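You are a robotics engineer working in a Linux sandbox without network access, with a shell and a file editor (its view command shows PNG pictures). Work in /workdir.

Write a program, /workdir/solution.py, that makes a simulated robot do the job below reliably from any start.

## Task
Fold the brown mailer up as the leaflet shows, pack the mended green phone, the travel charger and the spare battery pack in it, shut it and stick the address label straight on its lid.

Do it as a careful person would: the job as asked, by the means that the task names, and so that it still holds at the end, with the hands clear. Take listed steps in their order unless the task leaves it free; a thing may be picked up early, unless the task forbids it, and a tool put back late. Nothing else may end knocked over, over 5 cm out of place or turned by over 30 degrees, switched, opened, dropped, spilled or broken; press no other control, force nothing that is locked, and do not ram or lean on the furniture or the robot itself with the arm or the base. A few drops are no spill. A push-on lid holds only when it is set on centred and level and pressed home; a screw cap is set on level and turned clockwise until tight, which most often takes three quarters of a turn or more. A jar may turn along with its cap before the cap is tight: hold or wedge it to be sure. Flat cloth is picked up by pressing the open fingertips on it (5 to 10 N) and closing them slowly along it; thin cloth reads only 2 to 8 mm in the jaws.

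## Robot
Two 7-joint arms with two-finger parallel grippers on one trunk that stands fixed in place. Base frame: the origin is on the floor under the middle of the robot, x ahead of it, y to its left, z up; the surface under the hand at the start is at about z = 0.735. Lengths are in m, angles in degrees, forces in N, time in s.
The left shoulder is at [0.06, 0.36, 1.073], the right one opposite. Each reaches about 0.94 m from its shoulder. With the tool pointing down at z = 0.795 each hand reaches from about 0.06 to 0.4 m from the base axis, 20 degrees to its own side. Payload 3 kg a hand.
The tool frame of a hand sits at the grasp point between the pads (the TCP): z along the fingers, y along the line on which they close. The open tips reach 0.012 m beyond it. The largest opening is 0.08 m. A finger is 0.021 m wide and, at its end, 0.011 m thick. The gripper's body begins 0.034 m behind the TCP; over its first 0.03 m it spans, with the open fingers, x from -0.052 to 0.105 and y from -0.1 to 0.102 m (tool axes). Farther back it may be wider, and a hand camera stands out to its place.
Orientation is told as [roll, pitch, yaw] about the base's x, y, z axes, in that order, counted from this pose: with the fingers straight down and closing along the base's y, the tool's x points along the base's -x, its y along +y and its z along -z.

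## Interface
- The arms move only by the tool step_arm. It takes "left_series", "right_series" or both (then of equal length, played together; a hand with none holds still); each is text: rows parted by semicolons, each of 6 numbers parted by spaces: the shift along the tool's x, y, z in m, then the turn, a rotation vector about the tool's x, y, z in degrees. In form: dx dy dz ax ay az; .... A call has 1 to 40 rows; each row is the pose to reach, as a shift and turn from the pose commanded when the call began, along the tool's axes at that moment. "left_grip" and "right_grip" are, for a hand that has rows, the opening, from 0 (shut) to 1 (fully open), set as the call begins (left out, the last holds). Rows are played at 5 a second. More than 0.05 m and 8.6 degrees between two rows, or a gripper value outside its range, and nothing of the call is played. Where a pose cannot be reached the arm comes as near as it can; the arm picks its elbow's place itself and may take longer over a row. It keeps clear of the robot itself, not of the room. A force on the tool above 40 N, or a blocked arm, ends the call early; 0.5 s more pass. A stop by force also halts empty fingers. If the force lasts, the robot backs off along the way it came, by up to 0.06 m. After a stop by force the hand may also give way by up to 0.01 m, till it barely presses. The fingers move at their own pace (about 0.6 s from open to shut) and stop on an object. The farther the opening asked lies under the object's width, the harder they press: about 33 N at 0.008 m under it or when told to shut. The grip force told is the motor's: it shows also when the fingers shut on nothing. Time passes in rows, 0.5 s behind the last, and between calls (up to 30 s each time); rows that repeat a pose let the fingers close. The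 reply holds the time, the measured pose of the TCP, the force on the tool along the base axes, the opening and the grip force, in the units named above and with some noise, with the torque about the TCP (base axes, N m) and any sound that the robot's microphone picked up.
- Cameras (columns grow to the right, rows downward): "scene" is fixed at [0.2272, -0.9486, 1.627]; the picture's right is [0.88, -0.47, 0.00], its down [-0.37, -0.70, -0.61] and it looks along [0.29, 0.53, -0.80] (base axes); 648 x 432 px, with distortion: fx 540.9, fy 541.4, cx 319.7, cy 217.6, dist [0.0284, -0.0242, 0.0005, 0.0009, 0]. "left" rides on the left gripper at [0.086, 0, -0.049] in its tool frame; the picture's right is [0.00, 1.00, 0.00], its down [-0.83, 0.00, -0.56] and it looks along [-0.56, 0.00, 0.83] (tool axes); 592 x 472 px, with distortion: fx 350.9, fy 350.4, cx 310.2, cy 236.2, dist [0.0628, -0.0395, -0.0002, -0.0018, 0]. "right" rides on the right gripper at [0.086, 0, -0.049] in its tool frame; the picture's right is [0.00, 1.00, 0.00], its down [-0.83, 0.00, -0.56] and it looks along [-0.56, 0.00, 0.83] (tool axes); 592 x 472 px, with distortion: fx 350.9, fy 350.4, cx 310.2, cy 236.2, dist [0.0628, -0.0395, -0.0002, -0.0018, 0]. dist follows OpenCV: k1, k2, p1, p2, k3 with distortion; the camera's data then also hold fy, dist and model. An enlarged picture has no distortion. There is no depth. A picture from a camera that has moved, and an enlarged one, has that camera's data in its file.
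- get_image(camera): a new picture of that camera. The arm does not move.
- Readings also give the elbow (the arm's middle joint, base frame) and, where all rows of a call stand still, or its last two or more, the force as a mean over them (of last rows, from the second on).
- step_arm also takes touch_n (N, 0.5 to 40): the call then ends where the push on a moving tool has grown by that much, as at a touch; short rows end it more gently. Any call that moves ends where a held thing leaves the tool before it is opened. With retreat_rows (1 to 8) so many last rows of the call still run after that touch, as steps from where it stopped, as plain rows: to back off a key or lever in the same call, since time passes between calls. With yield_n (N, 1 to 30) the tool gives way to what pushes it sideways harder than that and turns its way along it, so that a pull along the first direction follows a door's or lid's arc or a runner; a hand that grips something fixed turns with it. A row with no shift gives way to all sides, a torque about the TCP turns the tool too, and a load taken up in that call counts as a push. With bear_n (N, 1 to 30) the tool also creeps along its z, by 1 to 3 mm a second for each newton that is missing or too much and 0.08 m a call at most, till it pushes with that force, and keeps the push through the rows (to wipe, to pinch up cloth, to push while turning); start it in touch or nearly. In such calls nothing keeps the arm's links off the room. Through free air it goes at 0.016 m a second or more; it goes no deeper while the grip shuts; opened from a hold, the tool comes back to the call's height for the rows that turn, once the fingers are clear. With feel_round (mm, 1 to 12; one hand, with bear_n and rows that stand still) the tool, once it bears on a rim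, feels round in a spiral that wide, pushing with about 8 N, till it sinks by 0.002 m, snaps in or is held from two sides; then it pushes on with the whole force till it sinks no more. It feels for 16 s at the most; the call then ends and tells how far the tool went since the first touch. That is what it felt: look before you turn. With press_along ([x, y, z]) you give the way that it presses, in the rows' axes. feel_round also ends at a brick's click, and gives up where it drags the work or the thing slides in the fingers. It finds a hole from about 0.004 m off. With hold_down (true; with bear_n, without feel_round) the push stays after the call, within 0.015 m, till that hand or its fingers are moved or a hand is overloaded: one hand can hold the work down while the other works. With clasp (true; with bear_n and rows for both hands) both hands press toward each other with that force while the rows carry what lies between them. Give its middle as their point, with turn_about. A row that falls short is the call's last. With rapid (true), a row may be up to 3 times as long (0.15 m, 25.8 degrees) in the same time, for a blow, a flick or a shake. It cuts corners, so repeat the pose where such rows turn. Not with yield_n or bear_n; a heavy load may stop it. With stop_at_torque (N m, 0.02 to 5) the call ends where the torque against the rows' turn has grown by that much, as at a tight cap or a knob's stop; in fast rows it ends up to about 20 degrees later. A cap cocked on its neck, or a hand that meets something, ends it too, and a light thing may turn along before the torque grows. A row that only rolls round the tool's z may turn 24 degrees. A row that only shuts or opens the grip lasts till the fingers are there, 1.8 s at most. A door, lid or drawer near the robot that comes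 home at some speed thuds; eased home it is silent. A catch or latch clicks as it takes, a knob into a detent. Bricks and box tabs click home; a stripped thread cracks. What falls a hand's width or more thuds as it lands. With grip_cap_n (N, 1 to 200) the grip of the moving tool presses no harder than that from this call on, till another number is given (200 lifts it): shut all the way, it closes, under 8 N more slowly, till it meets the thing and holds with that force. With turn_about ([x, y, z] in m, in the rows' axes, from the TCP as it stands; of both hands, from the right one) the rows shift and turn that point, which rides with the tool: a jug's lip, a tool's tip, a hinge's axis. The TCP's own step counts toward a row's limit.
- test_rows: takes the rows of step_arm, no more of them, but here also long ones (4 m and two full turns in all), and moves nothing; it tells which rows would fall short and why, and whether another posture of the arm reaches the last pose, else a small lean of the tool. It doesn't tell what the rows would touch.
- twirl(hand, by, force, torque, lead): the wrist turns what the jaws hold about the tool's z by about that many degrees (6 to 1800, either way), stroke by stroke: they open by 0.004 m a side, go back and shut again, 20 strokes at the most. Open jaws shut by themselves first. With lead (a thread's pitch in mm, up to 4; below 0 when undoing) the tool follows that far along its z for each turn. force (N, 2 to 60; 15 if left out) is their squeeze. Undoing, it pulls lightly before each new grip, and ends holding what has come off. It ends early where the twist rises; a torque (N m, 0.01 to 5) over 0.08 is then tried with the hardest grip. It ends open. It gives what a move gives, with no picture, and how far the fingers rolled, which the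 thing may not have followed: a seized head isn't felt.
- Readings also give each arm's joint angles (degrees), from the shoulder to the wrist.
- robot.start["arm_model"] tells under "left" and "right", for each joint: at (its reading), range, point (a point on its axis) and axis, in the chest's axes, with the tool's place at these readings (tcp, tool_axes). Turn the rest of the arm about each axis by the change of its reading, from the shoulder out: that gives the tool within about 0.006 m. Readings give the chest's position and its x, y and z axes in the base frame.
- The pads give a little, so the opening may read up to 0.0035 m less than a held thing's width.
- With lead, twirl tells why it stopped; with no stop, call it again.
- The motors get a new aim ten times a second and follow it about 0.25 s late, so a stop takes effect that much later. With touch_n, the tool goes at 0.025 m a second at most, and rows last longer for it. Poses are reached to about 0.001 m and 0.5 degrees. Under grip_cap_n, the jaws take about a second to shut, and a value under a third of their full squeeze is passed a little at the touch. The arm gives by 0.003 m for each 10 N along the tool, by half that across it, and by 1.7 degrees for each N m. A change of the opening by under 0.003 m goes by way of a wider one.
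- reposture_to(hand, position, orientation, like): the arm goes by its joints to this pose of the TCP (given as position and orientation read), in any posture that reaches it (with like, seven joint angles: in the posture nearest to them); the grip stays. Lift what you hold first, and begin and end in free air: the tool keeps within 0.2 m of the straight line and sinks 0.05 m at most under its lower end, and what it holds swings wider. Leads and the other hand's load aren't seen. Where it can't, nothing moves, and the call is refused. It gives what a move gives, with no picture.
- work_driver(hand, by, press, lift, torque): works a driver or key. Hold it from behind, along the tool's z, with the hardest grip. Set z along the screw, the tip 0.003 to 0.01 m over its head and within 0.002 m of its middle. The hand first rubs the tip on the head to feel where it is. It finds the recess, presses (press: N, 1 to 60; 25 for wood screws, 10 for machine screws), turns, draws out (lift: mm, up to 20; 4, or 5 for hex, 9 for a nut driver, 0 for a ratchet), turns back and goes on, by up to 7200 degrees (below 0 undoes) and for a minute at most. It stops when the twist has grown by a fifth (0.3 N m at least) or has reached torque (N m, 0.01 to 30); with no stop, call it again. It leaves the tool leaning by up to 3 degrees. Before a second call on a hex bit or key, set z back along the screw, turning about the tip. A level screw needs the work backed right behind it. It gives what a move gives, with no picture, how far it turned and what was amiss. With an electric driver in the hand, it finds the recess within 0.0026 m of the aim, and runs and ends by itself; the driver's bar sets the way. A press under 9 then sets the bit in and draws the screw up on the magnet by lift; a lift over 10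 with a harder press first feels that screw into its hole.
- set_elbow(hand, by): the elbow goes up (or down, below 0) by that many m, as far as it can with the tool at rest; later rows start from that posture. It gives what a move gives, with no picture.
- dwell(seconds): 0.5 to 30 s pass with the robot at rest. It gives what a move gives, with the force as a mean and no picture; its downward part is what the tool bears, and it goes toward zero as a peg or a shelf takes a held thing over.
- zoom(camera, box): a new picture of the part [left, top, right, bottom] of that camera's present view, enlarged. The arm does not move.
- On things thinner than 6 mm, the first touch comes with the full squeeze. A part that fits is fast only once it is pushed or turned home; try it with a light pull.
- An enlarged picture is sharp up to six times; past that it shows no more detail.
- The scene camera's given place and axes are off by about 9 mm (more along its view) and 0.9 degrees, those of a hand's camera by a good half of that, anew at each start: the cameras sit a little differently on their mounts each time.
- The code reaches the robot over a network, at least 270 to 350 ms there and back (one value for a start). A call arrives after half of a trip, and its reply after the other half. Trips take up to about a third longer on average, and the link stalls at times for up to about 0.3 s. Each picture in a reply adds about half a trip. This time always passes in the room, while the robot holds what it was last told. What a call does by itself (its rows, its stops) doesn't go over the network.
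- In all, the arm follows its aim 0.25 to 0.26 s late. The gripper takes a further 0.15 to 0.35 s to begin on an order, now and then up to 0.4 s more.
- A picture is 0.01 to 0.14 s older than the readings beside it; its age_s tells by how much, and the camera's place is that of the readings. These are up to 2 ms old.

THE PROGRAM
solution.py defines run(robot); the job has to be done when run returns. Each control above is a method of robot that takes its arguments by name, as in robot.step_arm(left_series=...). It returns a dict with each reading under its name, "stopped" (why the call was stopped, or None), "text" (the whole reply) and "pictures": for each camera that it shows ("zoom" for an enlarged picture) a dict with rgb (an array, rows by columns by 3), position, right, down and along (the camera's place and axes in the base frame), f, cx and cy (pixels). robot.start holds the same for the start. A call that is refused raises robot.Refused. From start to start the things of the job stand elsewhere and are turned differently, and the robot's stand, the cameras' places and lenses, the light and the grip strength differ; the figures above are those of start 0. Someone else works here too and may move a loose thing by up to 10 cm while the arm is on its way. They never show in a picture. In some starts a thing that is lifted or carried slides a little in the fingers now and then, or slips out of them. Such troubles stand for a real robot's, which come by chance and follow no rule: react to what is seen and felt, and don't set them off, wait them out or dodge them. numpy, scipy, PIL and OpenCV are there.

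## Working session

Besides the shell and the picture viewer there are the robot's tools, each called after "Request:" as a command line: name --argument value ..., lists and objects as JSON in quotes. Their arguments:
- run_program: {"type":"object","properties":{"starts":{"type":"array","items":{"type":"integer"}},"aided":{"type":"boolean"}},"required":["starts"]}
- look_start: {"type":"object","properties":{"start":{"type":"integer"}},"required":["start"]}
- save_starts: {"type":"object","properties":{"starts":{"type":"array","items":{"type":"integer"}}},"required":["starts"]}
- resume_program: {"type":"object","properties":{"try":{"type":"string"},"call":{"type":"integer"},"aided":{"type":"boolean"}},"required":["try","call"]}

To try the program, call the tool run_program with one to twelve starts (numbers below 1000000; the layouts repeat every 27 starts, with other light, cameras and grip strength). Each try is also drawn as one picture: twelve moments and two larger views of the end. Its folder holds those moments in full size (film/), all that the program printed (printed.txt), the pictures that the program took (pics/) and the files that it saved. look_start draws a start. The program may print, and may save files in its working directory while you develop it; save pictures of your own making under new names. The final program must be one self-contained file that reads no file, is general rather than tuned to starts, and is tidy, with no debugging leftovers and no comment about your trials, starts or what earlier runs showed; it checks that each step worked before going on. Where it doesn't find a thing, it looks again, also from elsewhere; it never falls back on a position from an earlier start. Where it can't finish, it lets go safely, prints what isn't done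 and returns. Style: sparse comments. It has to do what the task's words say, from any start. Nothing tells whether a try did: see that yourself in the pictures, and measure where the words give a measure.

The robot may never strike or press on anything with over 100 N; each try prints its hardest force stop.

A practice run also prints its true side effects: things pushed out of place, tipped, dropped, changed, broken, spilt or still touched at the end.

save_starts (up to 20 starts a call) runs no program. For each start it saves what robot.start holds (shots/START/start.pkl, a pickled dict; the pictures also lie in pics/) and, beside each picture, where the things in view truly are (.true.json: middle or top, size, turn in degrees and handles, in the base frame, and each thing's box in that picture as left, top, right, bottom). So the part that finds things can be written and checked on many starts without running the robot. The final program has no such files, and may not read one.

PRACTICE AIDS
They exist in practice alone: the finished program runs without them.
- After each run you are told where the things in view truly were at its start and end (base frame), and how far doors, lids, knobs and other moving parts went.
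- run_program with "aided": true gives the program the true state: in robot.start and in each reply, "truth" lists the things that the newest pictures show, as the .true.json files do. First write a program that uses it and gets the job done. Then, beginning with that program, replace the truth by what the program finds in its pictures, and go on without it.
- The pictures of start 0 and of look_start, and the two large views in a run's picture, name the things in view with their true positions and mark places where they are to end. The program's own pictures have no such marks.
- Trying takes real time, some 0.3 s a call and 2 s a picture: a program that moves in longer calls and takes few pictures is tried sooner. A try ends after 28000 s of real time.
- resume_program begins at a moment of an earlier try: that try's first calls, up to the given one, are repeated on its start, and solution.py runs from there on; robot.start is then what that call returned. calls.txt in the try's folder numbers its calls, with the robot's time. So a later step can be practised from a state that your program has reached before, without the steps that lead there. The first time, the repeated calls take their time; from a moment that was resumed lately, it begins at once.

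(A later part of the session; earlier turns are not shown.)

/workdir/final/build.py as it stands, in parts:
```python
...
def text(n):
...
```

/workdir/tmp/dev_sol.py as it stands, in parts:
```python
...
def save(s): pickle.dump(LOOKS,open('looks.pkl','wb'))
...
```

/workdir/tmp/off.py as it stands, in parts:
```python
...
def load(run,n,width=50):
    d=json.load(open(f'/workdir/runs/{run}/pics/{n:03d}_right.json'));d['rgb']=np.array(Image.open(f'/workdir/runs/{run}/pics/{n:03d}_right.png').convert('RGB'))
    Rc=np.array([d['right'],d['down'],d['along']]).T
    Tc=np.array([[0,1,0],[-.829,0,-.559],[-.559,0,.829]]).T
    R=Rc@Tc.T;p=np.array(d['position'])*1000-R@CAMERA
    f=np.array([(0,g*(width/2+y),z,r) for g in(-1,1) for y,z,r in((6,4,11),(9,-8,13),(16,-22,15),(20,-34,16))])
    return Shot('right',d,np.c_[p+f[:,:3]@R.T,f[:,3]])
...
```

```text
truly, at the start (base frame, m): brown mailer middle [0.633, -0.465, 0.739], turned 160.0 degrees; mended green phone middle [0.483, -0.638, 0.747], turned -170.0 degrees; brown mailer inside top [0.631, -0.468, 0.741], turned 160.0 degrees; travel charger middle [0.7, -0.617, 0.751], turned 77.0 degrees; spare battery pack middle [0.836, -0.61, 0.743], turned -79.0 degrees; address label middle [0.619, 0.02, 0.81], turned -88.0 degrees; label feeder middle [0.662, 0.021, 0.772], turned -88.0 degrees; thumb nut middle [0.615, 0.155, 0.744], turned 90.0 degrees; thumb nut middle [0.54, 0.155, 0.744], turned 90.0 degrees; brown mailer right lid wing middle [0.479, -0.582, 0.738], turned to 0.2 degrees (shut 90.0, open 0.0); brown mailer right back ear middle [0.5, -0.502, 0.739], turned to -0.0 degrees (shut 90.0, open 0.0); brown mailer right inner wall middle [0.453, -0.4, 0.739], turned to -0.0 degrees (shut 90.0,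 open 0.0); brown mailer right wall top middle [0.484, -0.411, 0.739], turned to -0.0 degrees (shut 90.0, open 0.0); pressure plate middle [0.755, 0.17, 0.749], turned -90.0 degrees; thumb nut middle [0.615, 0.225, 0.744], turned 90.0 degrees; brown mailer right outer wall middle [0.516, -0.423, 0.739], turned to -0.2 degrees (shut 90.0, open 0.0)
truly, at the end (base frame, m): brown mailer middle [0.557, -0.275, 0.738], turned -90.0 degrees; brown mailer inside top [0.561, -0.275, 0.74], turned -90.0 degrees; address label middle [0.559, -0.277, 0.799], turned -89.0 degrees; brown mailer lid middle [0.56, -0.275, 0.797], turned to 94.2 degrees (shut 90.0, open 0.0); brown mailer left wall top middle [0.556, -0.184, 0.8], turned to 88.8 degrees (shut 90.0, open 0.0); brown mailer right wall top middle [0.558, -0.365, 0.8], turned to 88.7 degrees (shut 90.0, open 0.0); brown mailer back wall middle [0.609, -0.274, 0.769], turned to 88.5 degrees (shut 90.0, open 0.0); brown mailer left lid wing middle [0.561, -0.198, 0.775], turned to 103.0 degrees (shut 90.0, open 0.0); brown mailer right lid wing middle [0.562, -0.357, 0.775], turned to 89.0 degrees (shut 90.0, open 0.0); brown mailer tuck flap middle [0.509, -0.275, 0.768], turned to 84.9 degrees (shut 90.0, open 0.0); brown mailer left back ear middle [0.586, -0.184, 0.768], turned to 89.4 degrees (shut 90.0, open 0.0); brown mailer left inner wall middle [0.556, -0.188, 0.77], turned to 90.5 degrees (shut 90.0, open 0.0); brown mailer right back ear middle [0.587, -0.365, 0.768], turned to 89.4 degrees (shut 90.0, open 0.0); brown mailer right inner wall middle [0.557, -0.361, 0.77], turned to 90.6 degrees (shut 90.0, open 0.0); brown mailer front wall middle [0.502, -0.275, 0.769], turned to 83.6 degrees (shut 90.0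, open 0.0); brown mailer left outer wall middle [0.556, -0.181, 0.769], turned to 89.5 degrees (shut 90.0, open 0.0)
truly, parts that move: brown mailer right lid wing turns from 90 (shut) to 0 (open) degrees: 0.2 at the start, -20.1 to 160.8 on the way, 89 at the end; brown mailer right back ear turns from 90 (shut) to 0 (open) degrees: -0 at the start, -32.9 to 157.6 on the way, 89.4 at the end; brown mailer right inner wall turns from 90 (shut) to 0 (open) degrees: -0 at the start, -0.1 to 110 on the way, 90.6 at the end; brown mailer right wall top turns from 90 (shut) to 0 (open) degrees: -0 at the start, -1.3 to 92.3 on the way, 88.7 at the end; brown mailer right outer wall turns from 90 (shut) to 0 (open) degrees: -0.2 at the start, -0.7 to 90.4 on the way, 89.5 at the end; brown mailer right front ear turns from 90 (shut) to 0 (open) degrees: -0 at the start, -28.9 to 170 on the way, 89.5 at the end; brown mailer back wall turns from 90 (shut) to 0 (open) degrees: -0.5 at the start, -0.5 to 150.1 on the way, 88.5 at the end; brown mailer lid turns from 90 (shut) to 0 (open) degrees: -0.3 at the start, -73.7 to 94.2 on the way, 94.2 at the end
While setting the charger aside: it has moved.
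While packing the charger: it has moved.
The mailer is folded, packed, shut and labelled.

start 88: the program ran to its end; ended at 1495 s after 626 calls; force stops 0; side effects: none; picture: runs/111_start88/film.png
truly, at the start (base frame, m): brown mailer middle [0.547, -0.282, 0.738], turned 132.0 degrees; mended green phone middle [0.558, -0.632, 0.743], turned 1.0 degrees; brown mailer inside top [0.544, -0.285, 0.74], turned 132.0 degrees; travel charger middle [0.399, -0.657, 0.745], turned 134.0 degrees; spare battery pack middle [0.644, -0.739, 0.743], turned 92.0 degrees; address label middle [0.466, 0.021, 0.81], turned -95.0 degrees; label feeder middle [0.509, 0.017, 0.772], turned -95.0 degrees; brown mailer right front ear middle [0.533, -0.145, 0.738], turned to -0.0 degrees (shut 90.0, open 0.0); brown mailer right inner wall middle [0.421, -0.139, 0.738], turned to -0.0 degrees (shut 90.0, open 0.0); thumb nut middle [0.465, 0.155, 0.744], turned 90.0 degrees; brown mailer right wall top middle [0.442, -0.164, 0.738], turned to -0.0 degrees (shut 90.0, open 0.0); thumb nut middle [0.39, 0.155, 0.744], turned 90.0 degrees; brown mailer right outer wall middle [0.465, -0.189, 0.738], turned to -0.0 degrees (shut 90.0, open 0.0); pressure plate middle [0.605, 0.17, 0.749], turned -90.0 degrees; thumb nut middle [0.465, 0.225, 0.744], turned 90.0 degrees; brown mailer tuck flap middle [0.368, -0.441, 0.738], turned to -0.0 degrees (shut 90.0, open 0.0)
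truly, at the end (base frame, m): brown mailer middle [0.514, -0.274, 0.738], turned -83.0 degrees; brown mailer inside top [0.518, -0.274, 0.74], turned -83.0 degrees; address label middle [0.516, -0.275, 0.799], turned -82.0 degrees; brown mailer lid middle [0.518, -0.274, 0.797], turned to 95.1 degrees (shut 90.0, open 0.0); brown mailer right wall top middle [0.526, -0.364, 0.8], turned to 89.5 degrees (shut 90.0, open 0.0); brown mailer left wall top middle [0.503, -0.185, 0.8], turned to 89.2 degrees (shut 90.0, open 0.0); brown mailer back wall middle [0.567, -0.268, 0.769], turned to 87.5 degrees (shut 90.0, open 0.0); brown mailer left lid wing middle [0.51, -0.197, 0.775], turned to 102.9 degrees (shut 90.0, open 0.0); brown mailer right lid wing middle [0.53, -0.355, 0.775], turned to 89.0 degrees (shut 90.0, open 0.0); brown mailer tuck flap middle [0.468, -0.28, 0.768], turned to 83.9 degrees (shut 90.0, open 0.0); brown mailer right back ear middle [0.556, -0.36, 0.769], turned to 89.4 degrees (shut 90.0, open 0.0); brown mailer left back ear middle [0.533, -0.181, 0.769], turned to 89.4 degrees (shut 90.0, open 0.0); brown mailer right inner wall middle [0.525, -0.36, 0.77], turned to 89.8 degrees (shut 90.0, open 0.0); brown mailer left inner wall middle [0.503, -0.188, 0.77], turned to 90.1 degrees (shut 90.0, open 0.0); brown mailer front wall middle [0.46, -0.281, 0.769], turned to 84.0 degrees (shut 90.0, open 0.0); brown mailer right outer wall middle [0.526, -0.367, 0.769], turned to 89.5 degrees (shut 90.0, open 0.0)
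truly, parts that move: brown mailer right front ear turns from 90 (shut) to 0 (open) degrees: -0 at the start, -27.8 to 165.4 on the way, 89.4 at the end; brown mailer right inner wall turns from 90 (shut) to 0 (open) degrees: -0 at the start, -0.5 to 109.4 on the way, 89.8 at the end; brown mailer right wall top turns from 90 (shut) to 0 (open) degrees: -0 at the start, -1.2 to 94.7 on the way, 89.5 at the end; brown mailer right outer wall turns from 90 (shut) to 0 (open) degrees: -0 at the start, -1.3 to 91.2 on the way, 89.5 at the end; brown mailer tuck flap turns from 90 (shut) to 0 (open) degrees: -0 at the start, -0 to 113 on the way, 83.9 at the end; brown mailer left lid wing turns from 90 (shut) to 0 (open) degrees: 0 at the start, -2 to 172 on the way, 102.9 at the end; brown mailer right lid wing turns from 90 (shut) to 0 (open) degrees: 0 at the start, -23 to 159 on the way, 89 at the end; brown mailer lid turns from 90 (shut) to 0 (open) degrees: -0 at the start, -73.7 to 95.1 on the way, 95.1 at the end
While setting the charger aside: it has moved.
The mailer is folded, packed, shut and labelled.

start 89: the program ran to its end; ended at 1540 s after 653 calls; force stops 1, the hardest at 40 N; side effects: none; picture: runs/111_start89/film.png
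truly, at the start (base frame, m): brown mailer middle [0.47, -0.364, 0.738], turned -102.0 degrees; mended green phone middle [0.41, -0.639, 0.743], turned 100.0 degrees; brown mailer inside top [0.474, -0.364, 0.74], turned -102.0 degrees; travel charger middle [0.517, -0.763, 0.745], turned -76.0 degrees; spare battery pack middle [0.721, -0.733, 0.743], turned 151.0 degrees; address label middle [0.539, -0.03, 0.81], turned -92.0 degrees; brown mailer right front ear middle [0.368, -0.457, 0.738], turned to -0.0 degrees (shut 90.0, open 0.0); brown mailer right outer wall middle [0.444, -0.485, 0.738], turned to -0.0 degrees (shut 90.0, open 0.0); brown mailer right wall top middle [0.437, -0.518, 0.738], turned to -0.0 degrees (shut 90.0, open 0.0); brown mailer right inner wall middle [0.43, -0.55, 0.738], turned to -0.0 degrees (shut 90.0, open 0.0); label feeder middle [0.582, -0.031, 0.772], turned -92.0 degrees; brown mailer right back ear middle [0.526, -0.49, 0.738], turned to 0.0 degrees (shut 90.0, open 0.0); brown mailer front wall middle [0.39, -0.346, 0.738], turned to 0.0 degrees (shut 90.0, open 0.0); brown mailer back wall middle [0.551, -0.381, 0.738], turned to -0.0 degrees (shut 90.0, open 0.0); pressure plate middle [0.655, 0.12, 0.749], turned -90.0 degrees; brown mailer right lid wing middle [0.607, -0.499, 0.738], turned to 0.0 degrees (shut 90.0, open 0.0)
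truly, at the end (base frame, m): brown mailer middle [0.51, -0.274, 0.738], turned -84.0 degrees; brown mailer inside top [0.514, -0.273, 0.74], turned -84.0 degrees; address label middle [0.516, -0.271, 0.799], turned -84.0 degrees; brown mailer lid middle [0.516, -0.273, 0.797], turned to 97.3 degrees (shut 90.0, open 0.0); brown mailer left wall top middle [0.501, -0.184, 0.8], turned to 89.2 degrees (shut 90.0, open 0.0); brown mailer right wall top middle [0.519, -0.364, 0.8], turned to 89.4 degrees (shut 90.0, open 0.0); brown mailer back wall middle [0.564, -0.268, 0.769], turned to 85.4 degrees (shut 90.0, open 0.0); brown mailer left lid wing middle [0.509, -0.196, 0.775], turned to 103.1 degrees (shut 90.0, open 0.0); brown mailer right lid wing middle [0.526, -0.355, 0.775], turned to 89.0 degrees (shut 90.0, open 0.0); brown mailer left back ear middle [0.532, -0.181, 0.769], turned to 89.4 degrees (shut 90.0, open 0.0); brown mailer tuck flap middle [0.464, -0.278, 0.768], turned to 81.5 degrees (shut 90.0, open 0.0); brown mailer left inner wall middle [0.501, -0.188, 0.77], turned to 90.1 degrees (shut 90.0, open 0.0); brown mailer right back ear middle [0.55, -0.36, 0.769], turned to 89.4 degrees (shut 90.0, open 0.0); brown mailer right inner wall middle [0.519, -0.36, 0.77], turned to 90.0 degrees (shut 90.0, open 0.0); brown mailer front wall middle [0.455, -0.279, 0.769], turned to 83.8 degrees (shut 90.0, open 0.0); brown mailer left outer wall middle [0.5, -0.181, 0.769], turned to 89.5 degrees (shut 90.0, open 0.0)
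truly, parts that move: brown mailer right front ear turns from 90 (shut) to 0 (open) degrees: -0 at the start, -25.6 to 170.5 on the way, 89.4 at the end; brown mailer right outer wall turns from 90 (shut) to 0 (open) degrees: -0 at the start, -1 to 90.5 on the way, 89.5 at the end; brown mailer right wall top turns from 90 (shut) to 0 (open) degrees: -0 at the start, -1.2 to 94.8 on the way, 89.4 at the end; brown mailer right inner wall turns from 90 (shut) to 0 (open) degrees: -0 at the start, -0 to 110.8 on the way, 90 at the end; brown mailer right back ear turns from 90 (shut) to 0 (open) degrees: 0 at the start, -32.7 to 156.9 on the way, 89.4 at the end; brown mailer front wall turns from 90 (shut) to 0 (open) degrees: 0 at the start, 0 to 147.9 on the way, 83.8 at the end; brown mailer back wall turns from 90 (shut) to 0 (open) degrees: -0 at the start, -0.1 to 150 on the way, 85.4 at the end; brown mailer right lid wing turns from 90 (shut) to 0 (open) degrees: 0 at the start, -11.9 to 155.2 on the way, 89 at the end
The mailer is folded, packed, shut and labelled.

start 90: the program ran to its end; ended at 1491 s after 634 calls; force stops 1, the hardest at 40 N; side effects: none; picture: runs/111_start90/film.png
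truly, at the start (base frame, m): brown mailer middle [0.58, -0.36, 0.739], turned -93.0 degrees; mended green phone middle [0.531, -0.611, 0.745], turned 102.0 degrees; brown mailer inside top [0.584, -0.361, 0.74], turned -93.0 degrees; travel charger middle [0.557, -0.705, 0.745], turned -97.0 degrees; spare battery pack middle [0.745, -0.605, 0.743], turned 85.0 degrees; address label middle [0.573, 0.015, 0.81], turned -90.0 degrees; label feeder middle [0.616, 0.015, 0.772], turned -90.0 degrees; brown mailer left inner wall middle [0.591, -0.17, 0.739], turned to 0.0 degrees (shut 90.0, open 0.0); brown mailer left wall top middle [0.59, -0.203, 0.739], turned to 0.0 degrees (shut 90.0, open 0.0); brown mailer left front ear middle [0.506, -0.243, 0.739], turned to -0.0 degrees (shut 90.0, open 0.0); brown mailer left outer wall middle [0.588, -0.237, 0.739], turned to 0.0 degrees (shut 90.0, open 0.0); thumb nut middle [0.49, 0.155, 0.744], turned 90.0 degrees; thumb nut middle [0.565, 0.155, 0.744], turned 90.0 degrees; brown mailer left back ear middle [0.667, -0.253, 0.739], turned to 0.1 degrees (shut 90.0, open 0.0); brown mailer right front ear middle [0.493, -0.468, 0.739], turned to -0.0 degrees (shut 90.0, open 0.0); brown mailer front wall middle [0.499, -0.356, 0.739], turned to -0.0 degrees (shut 90.0, open 0.0)
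truly, at the end (base frame, m): brown mailer middle [0.509, -0.274, 0.738], turned -84.0 degrees; brown mailer inside top [0.513, -0.274, 0.74], turned -84.0 degrees; address label middle [0.513, -0.273, 0.799], turned -84.0 degrees; brown mailer lid middle [0.514, -0.274, 0.797], turned to 96.3 degrees (shut 90.0, open 0.0); brown mailer right wall top middle [0.519, -0.364, 0.8], turned to 89.0 degrees (shut 90.0, open 0.0); brown mailer left wall top middle [0.499, -0.185, 0.8], turned to 90.0 degrees (shut 90.0, open 0.0); brown mailer back wall middle [0.562, -0.268, 0.769], turned to 86.3 degrees (shut 90.0, open 0.0); brown mailer left lid wing middle [0.506, -0.197, 0.775], turned to 102.9 degrees (shut 90.0, open 0.0); brown mailer right lid wing middle [0.524, -0.356, 0.775], turned to 89.0 degrees (shut 90.0, open 0.0); brown mailer tuck flap middle [0.463, -0.28, 0.768], turned to 82.5 degrees (shut 90.0, open 0.0); brown mailer right back ear middle [0.549, -0.361, 0.769], turned to 89.4 degrees (shut 90.0, open 0.0); brown mailer left back ear middle [0.529, -0.181, 0.769], turned to 89.4 degrees (shut 90.0, open 0.0); brown mailer right inner wall middle [0.518, -0.36, 0.77], turned to 90.3 degrees (shut 90.0, open 0.0); brown mailer left inner wall middle [0.499, -0.189, 0.77], turned to 89.3 degrees (shut 90.0, open 0.0); brown mailer front wall middle [0.454, -0.281, 0.769], turned to 83.9 degrees (shut 90.0, open 0.0); brown mailer right outer wall middle [0.519, -0.367, 0.769], turned to 89.5 degrees (shut 90.0, open 0.0)
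truly, parts that move: brown mailer left inner wall turns from 90 (shut) to 0 (open) degrees: 0 at the start, -0.9 to 112.3 on the way, 89.3 at the end; brown mailer left wall top turns from 90 (shut) to 0 (open) degrees: 0 at the start, -0.6 to 91 on the way, 90 at the end; brown mailer left front ear turns from 90 (shut) to 0 (open) degrees: -0 at the start, -11 to 152.5 on the way, 89.4 at the end; brown mailer left outer wall turns from 90 (shut) to 0 (open) degrees: 0 at the start, -0.5 to 90.4 on the way, 89.5 at the end; brown mailer left back ear turns from 90 (shut) to 0 (open) degrees: 0.1 at the start, -29.8 to 151.7 on the way, 89.4 at the end; brown mailer right front ear turns from 90 (shut) to 0 (open) degrees: -0 at the start, -29.8 to 170 on the way, 89.4 at the end; brown mailer front wall turns from 90 (shut) to 0 (open) degrees: -0 at the start, -0 to 149.6 on the way, 83.9 at the end; brown mailer right wall top turns from 90 (shut) to 0 (open) degrees: -1.1 at the start, -1.3 to 96.4 on the way, 89 at the end
The mailer is folded, packed, shut and labelled.
```

```bash
cd /workdir; cmp solution.py final/sol4.py && echo same; grep -n -i "open(\|truth\|debug\|pickle\|trial" solution.py | head; timeout 60 python3 - <<'E'
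from PIL import Image, ImageDraw
import glob,json,numpy as np
S=[66,68,81,82,83,84,85,86,87,88,89,90]
W,H=296,236
im=Image.new('RGB',(W*6,H*4))
for i,s in enumerate(S):
    n=sorted(glob.glob(f'runs/111_start{s}/pics/*_right.png'))
    best=None
    for f in n[-16:]:
        j=json.load(open(f.replace('.png','.json')));p=j['position']
        if p[1]>-0.45 and p[2]>1.0 and j['along'][2]<-.95:
            a=np.array(Image.open(f).convert('RGB')).astype(int)[60:300,150:450]
            g=((a[...,1]>a[...,0]*1.1)&(a[...,1]>a[...,2]*1.25)).sum()
            if best is None or g>best[0]: best=(g,f)
    t=Image.open(best[1]).convert('RGB').crop((110,40,490,343)).resize((W,H));ImageDraw.Draw(t).text((3,3),f'{s} packed',fill='yellow')
    im.paste(t,(i%6*W,i//6*2*H))
    t=Image.open(f'runs/111_start{s}/film.png').convert('RGB').crop((708,600,1212,1000)).resize((W,H))
    t=Image.open(n[-1]).convert('RGB').resize((W,H));ImageDraw.Draw(t).text((3,3),f'{s} end',fill='yellow')
    im.paste(t,(i%6*W,(i//6*2+1)*H))
im.save('tmp/end111.png')
E
```

```text
same
```

View /workdir/tmp/end111.png

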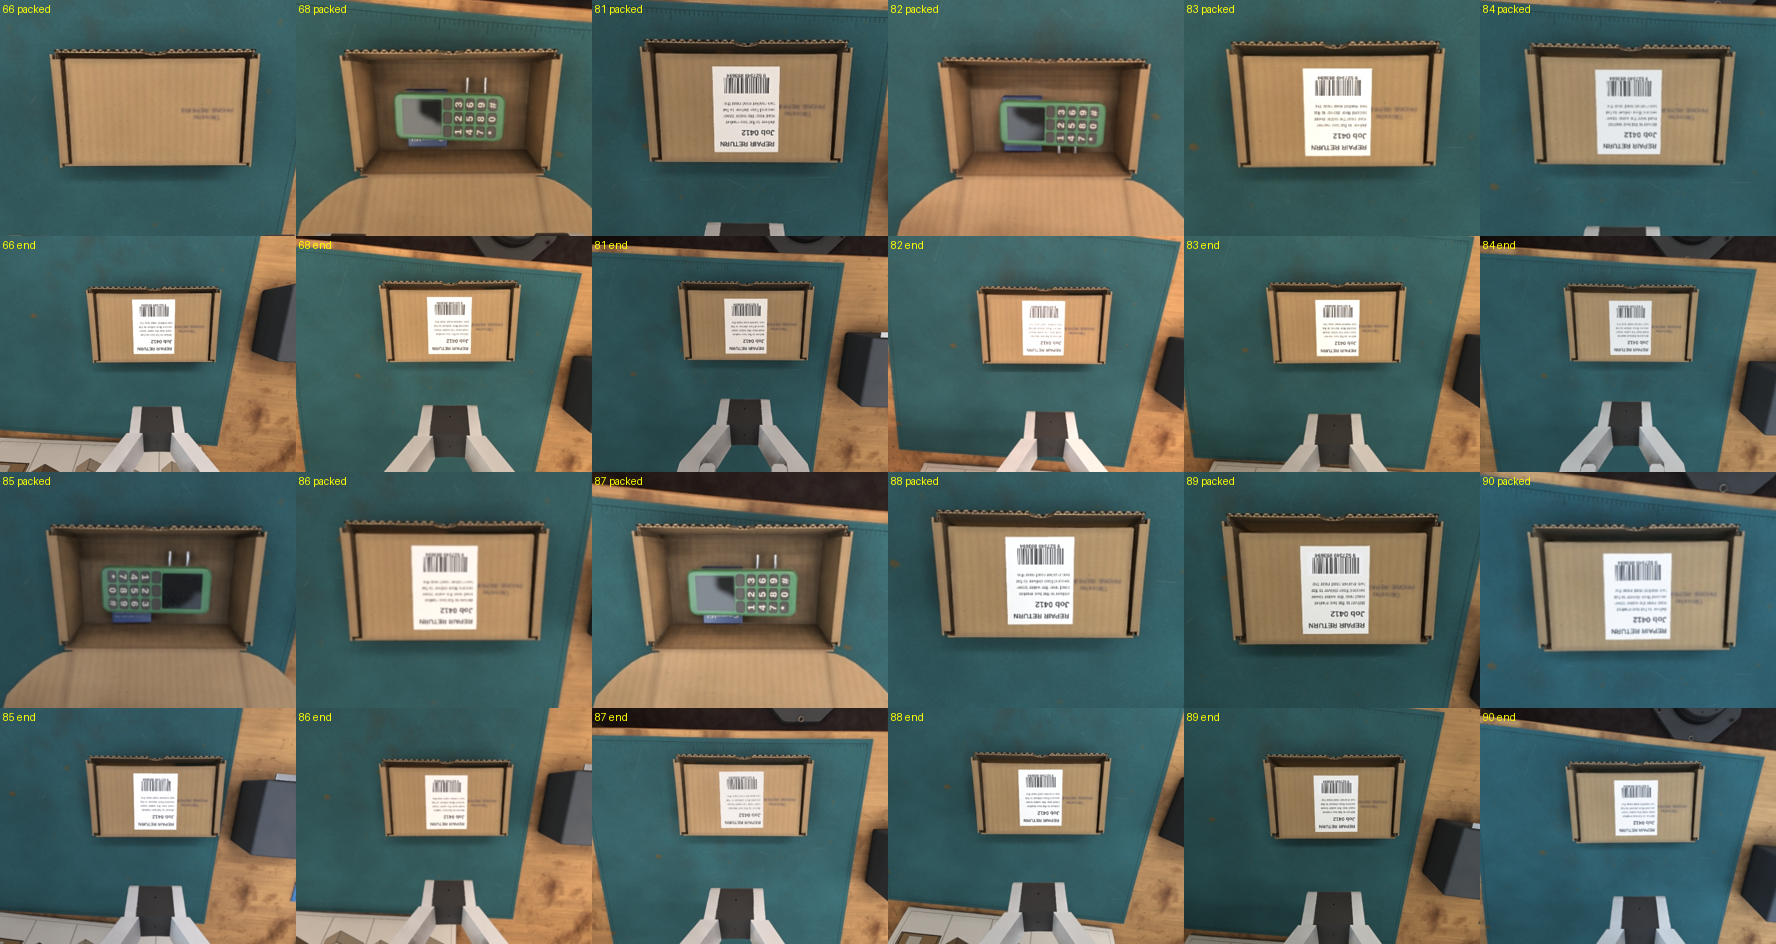

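```bash
cd /workdir; timeout 60 python3 - <<'E'
from PIL import Image, ImageDraw
import glob,json,numpy as np
S=[66,81,83,84,86,88,89,90]
W,H=296,236
im=Image.new('RGB',(W*6,H*4))
def good(f):
    j=json.load(open(f.replace('.png','.json')));p=j['position']
    return -0.45<p[1]<-0.2 and 1.0<p[2]<1.09 and j['along'][2]<-.95
for i,s in enumerate(S):
    n=sorted(glob.glob(f'runs/111_start{s}/pics/*_right.png'))
    c=[]
    for f in n[-32:]:
        if good(f):
            a=np.array(Image.open(f).convert('RGB')).astype(int)[150:240,230:380]
            c.append((((a[...,1]>a[...,0]*1.1)&(a[...,1]>a[...,2]*1.1)).sum(),f))
    f=max(c)[1]
    t=Image.open(f).convert('RGB').crop((110,40,490,343)).resize((W,H));ImageDraw.Draw(t).text((3,3),f'{s} '+f[-13:-10],fill='yellow')
    im.paste(t,(i%6*W,i//6*H))
n=[f for f in sorted(glob.glob('runs/111_start66/pics/*_right.png')) if int(f[-13:-10])>=590][:16]
for k,f in enumerate(n):
    i=8+k;j=json.load(open(f.replace('.png','.json')))
    t=Image.open(f).convert('RGB').resize((W,H));ImageDraw.Draw(t).text((3,3),'66 '+f[-13:-10]+str([round(v,2) for v in j['position']]),fill='yellow')
    im.paste(t,(i%6*W,i//6*H))
im.save('tmp/end111b.png')
E
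```

```text
(no output)
```

View /workdir/tmp/end111b.png

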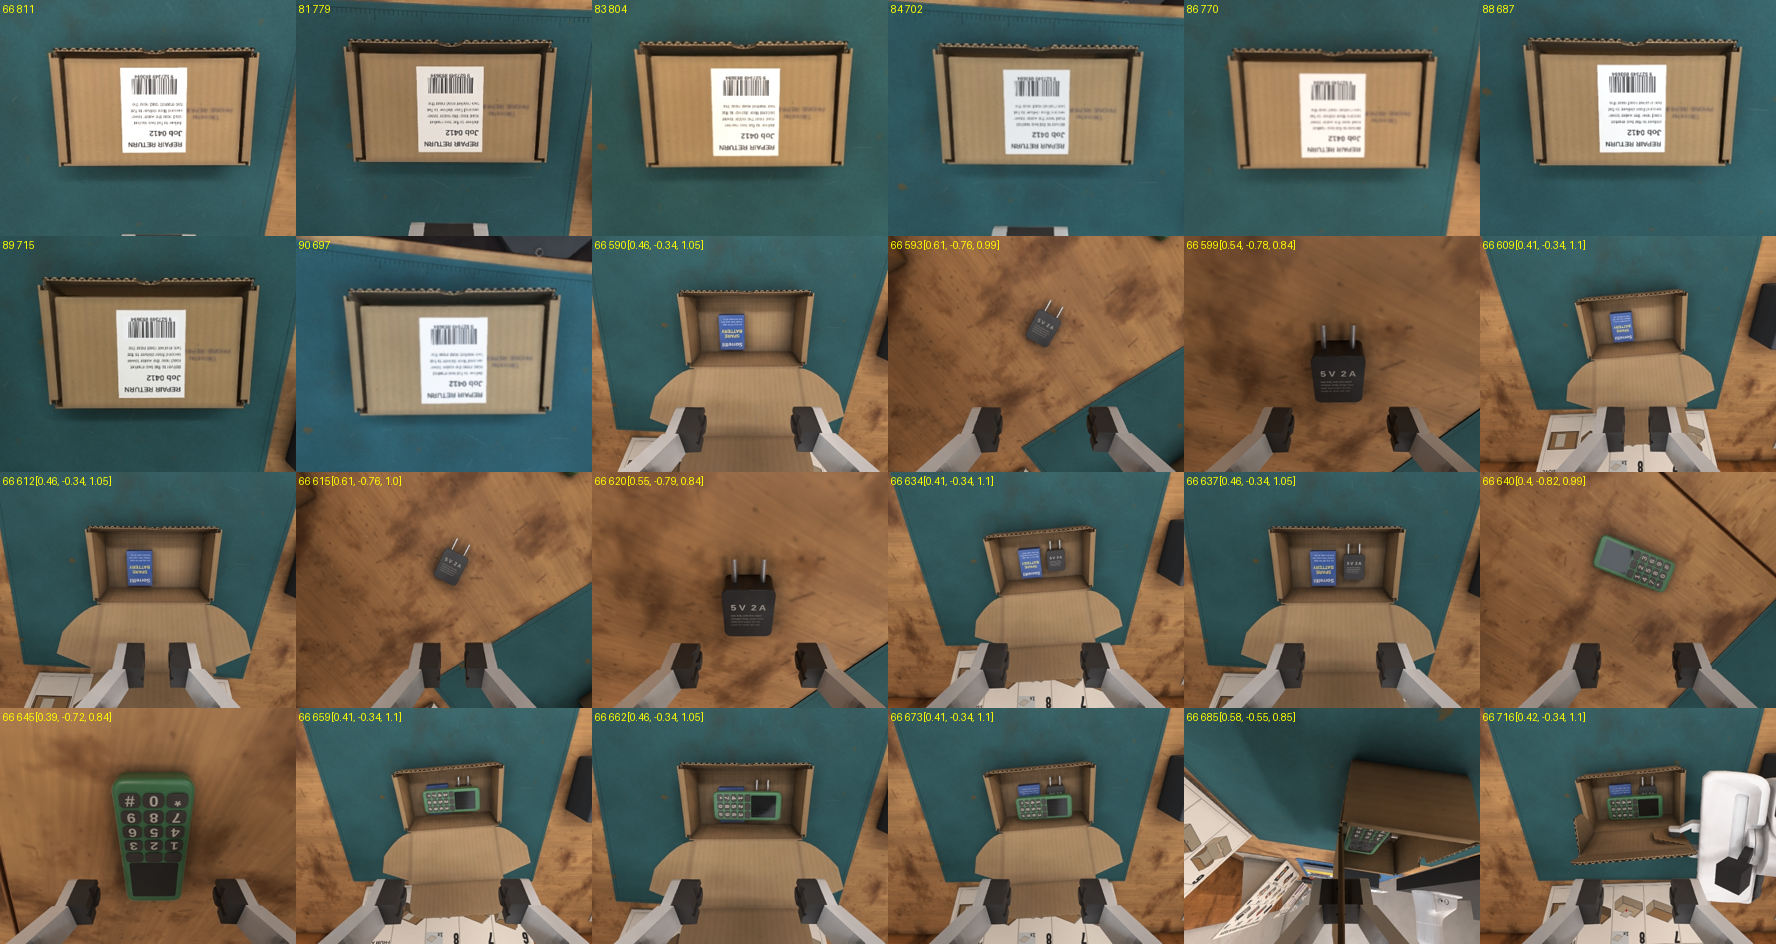

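```bash
cd /workdir; timeout 60 python3 - <<'E'
from PIL import Image, ImageDraw
import glob,json
S=[81,83,84,86,88,89,90]
W,H=380,303
im=Image.new('RGB',(W*4,H*2))
for i,s in enumerate(S):
    n=sorted(glob.glob(f'runs/111_start{s}/pics/*_right.png'))
    P=[json.load(open(f.replace('.png','.json')))['position'] for f in n]
    k=max(k for k,p in enumerate(P) if p[2]<0.9 and p[1]<-0.45)
    t=Image.open(n[k-1]).convert('RGB').crop((110,40,490,343));ImageDraw.Draw(t).text((3,3),f'{s} '+n[k-1][-13:-10],fill='yellow')
    im.paste(t,(i%4*W,i//4*H))
im.save('tmp/end111c.png')
E
```

```text
(no output)
```

View /workdir/tmp/end111c.png

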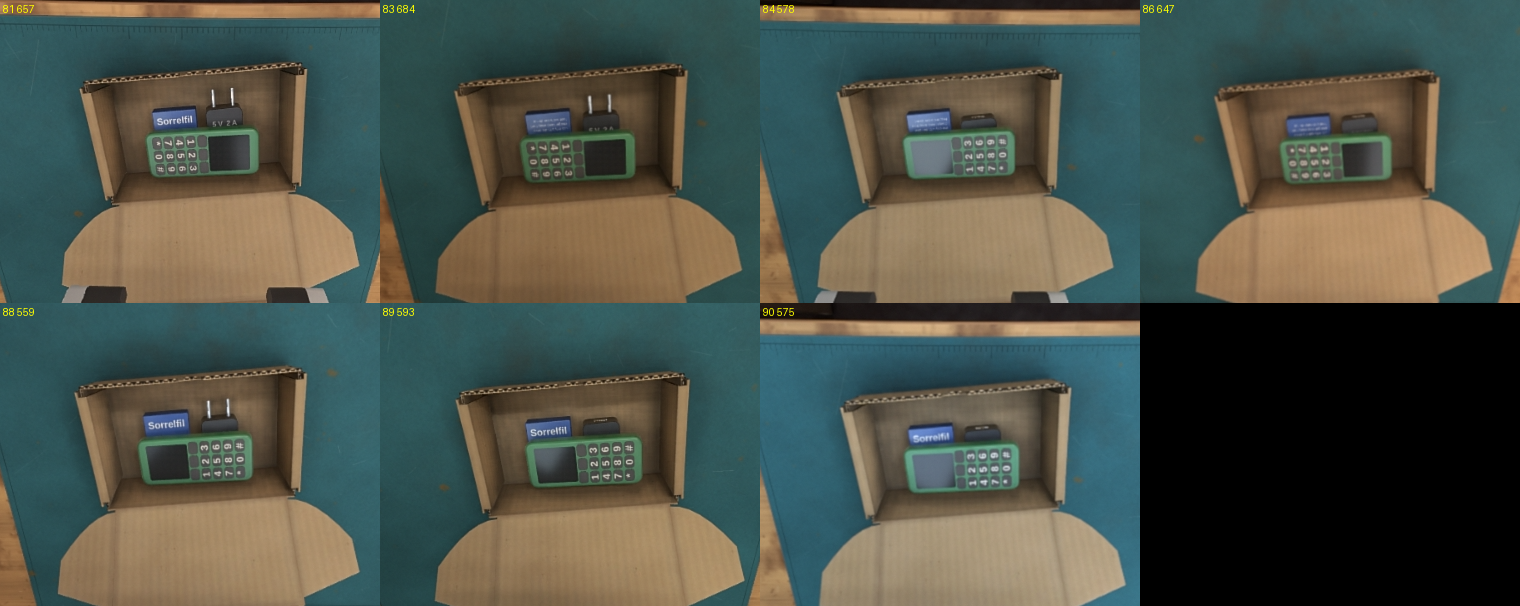

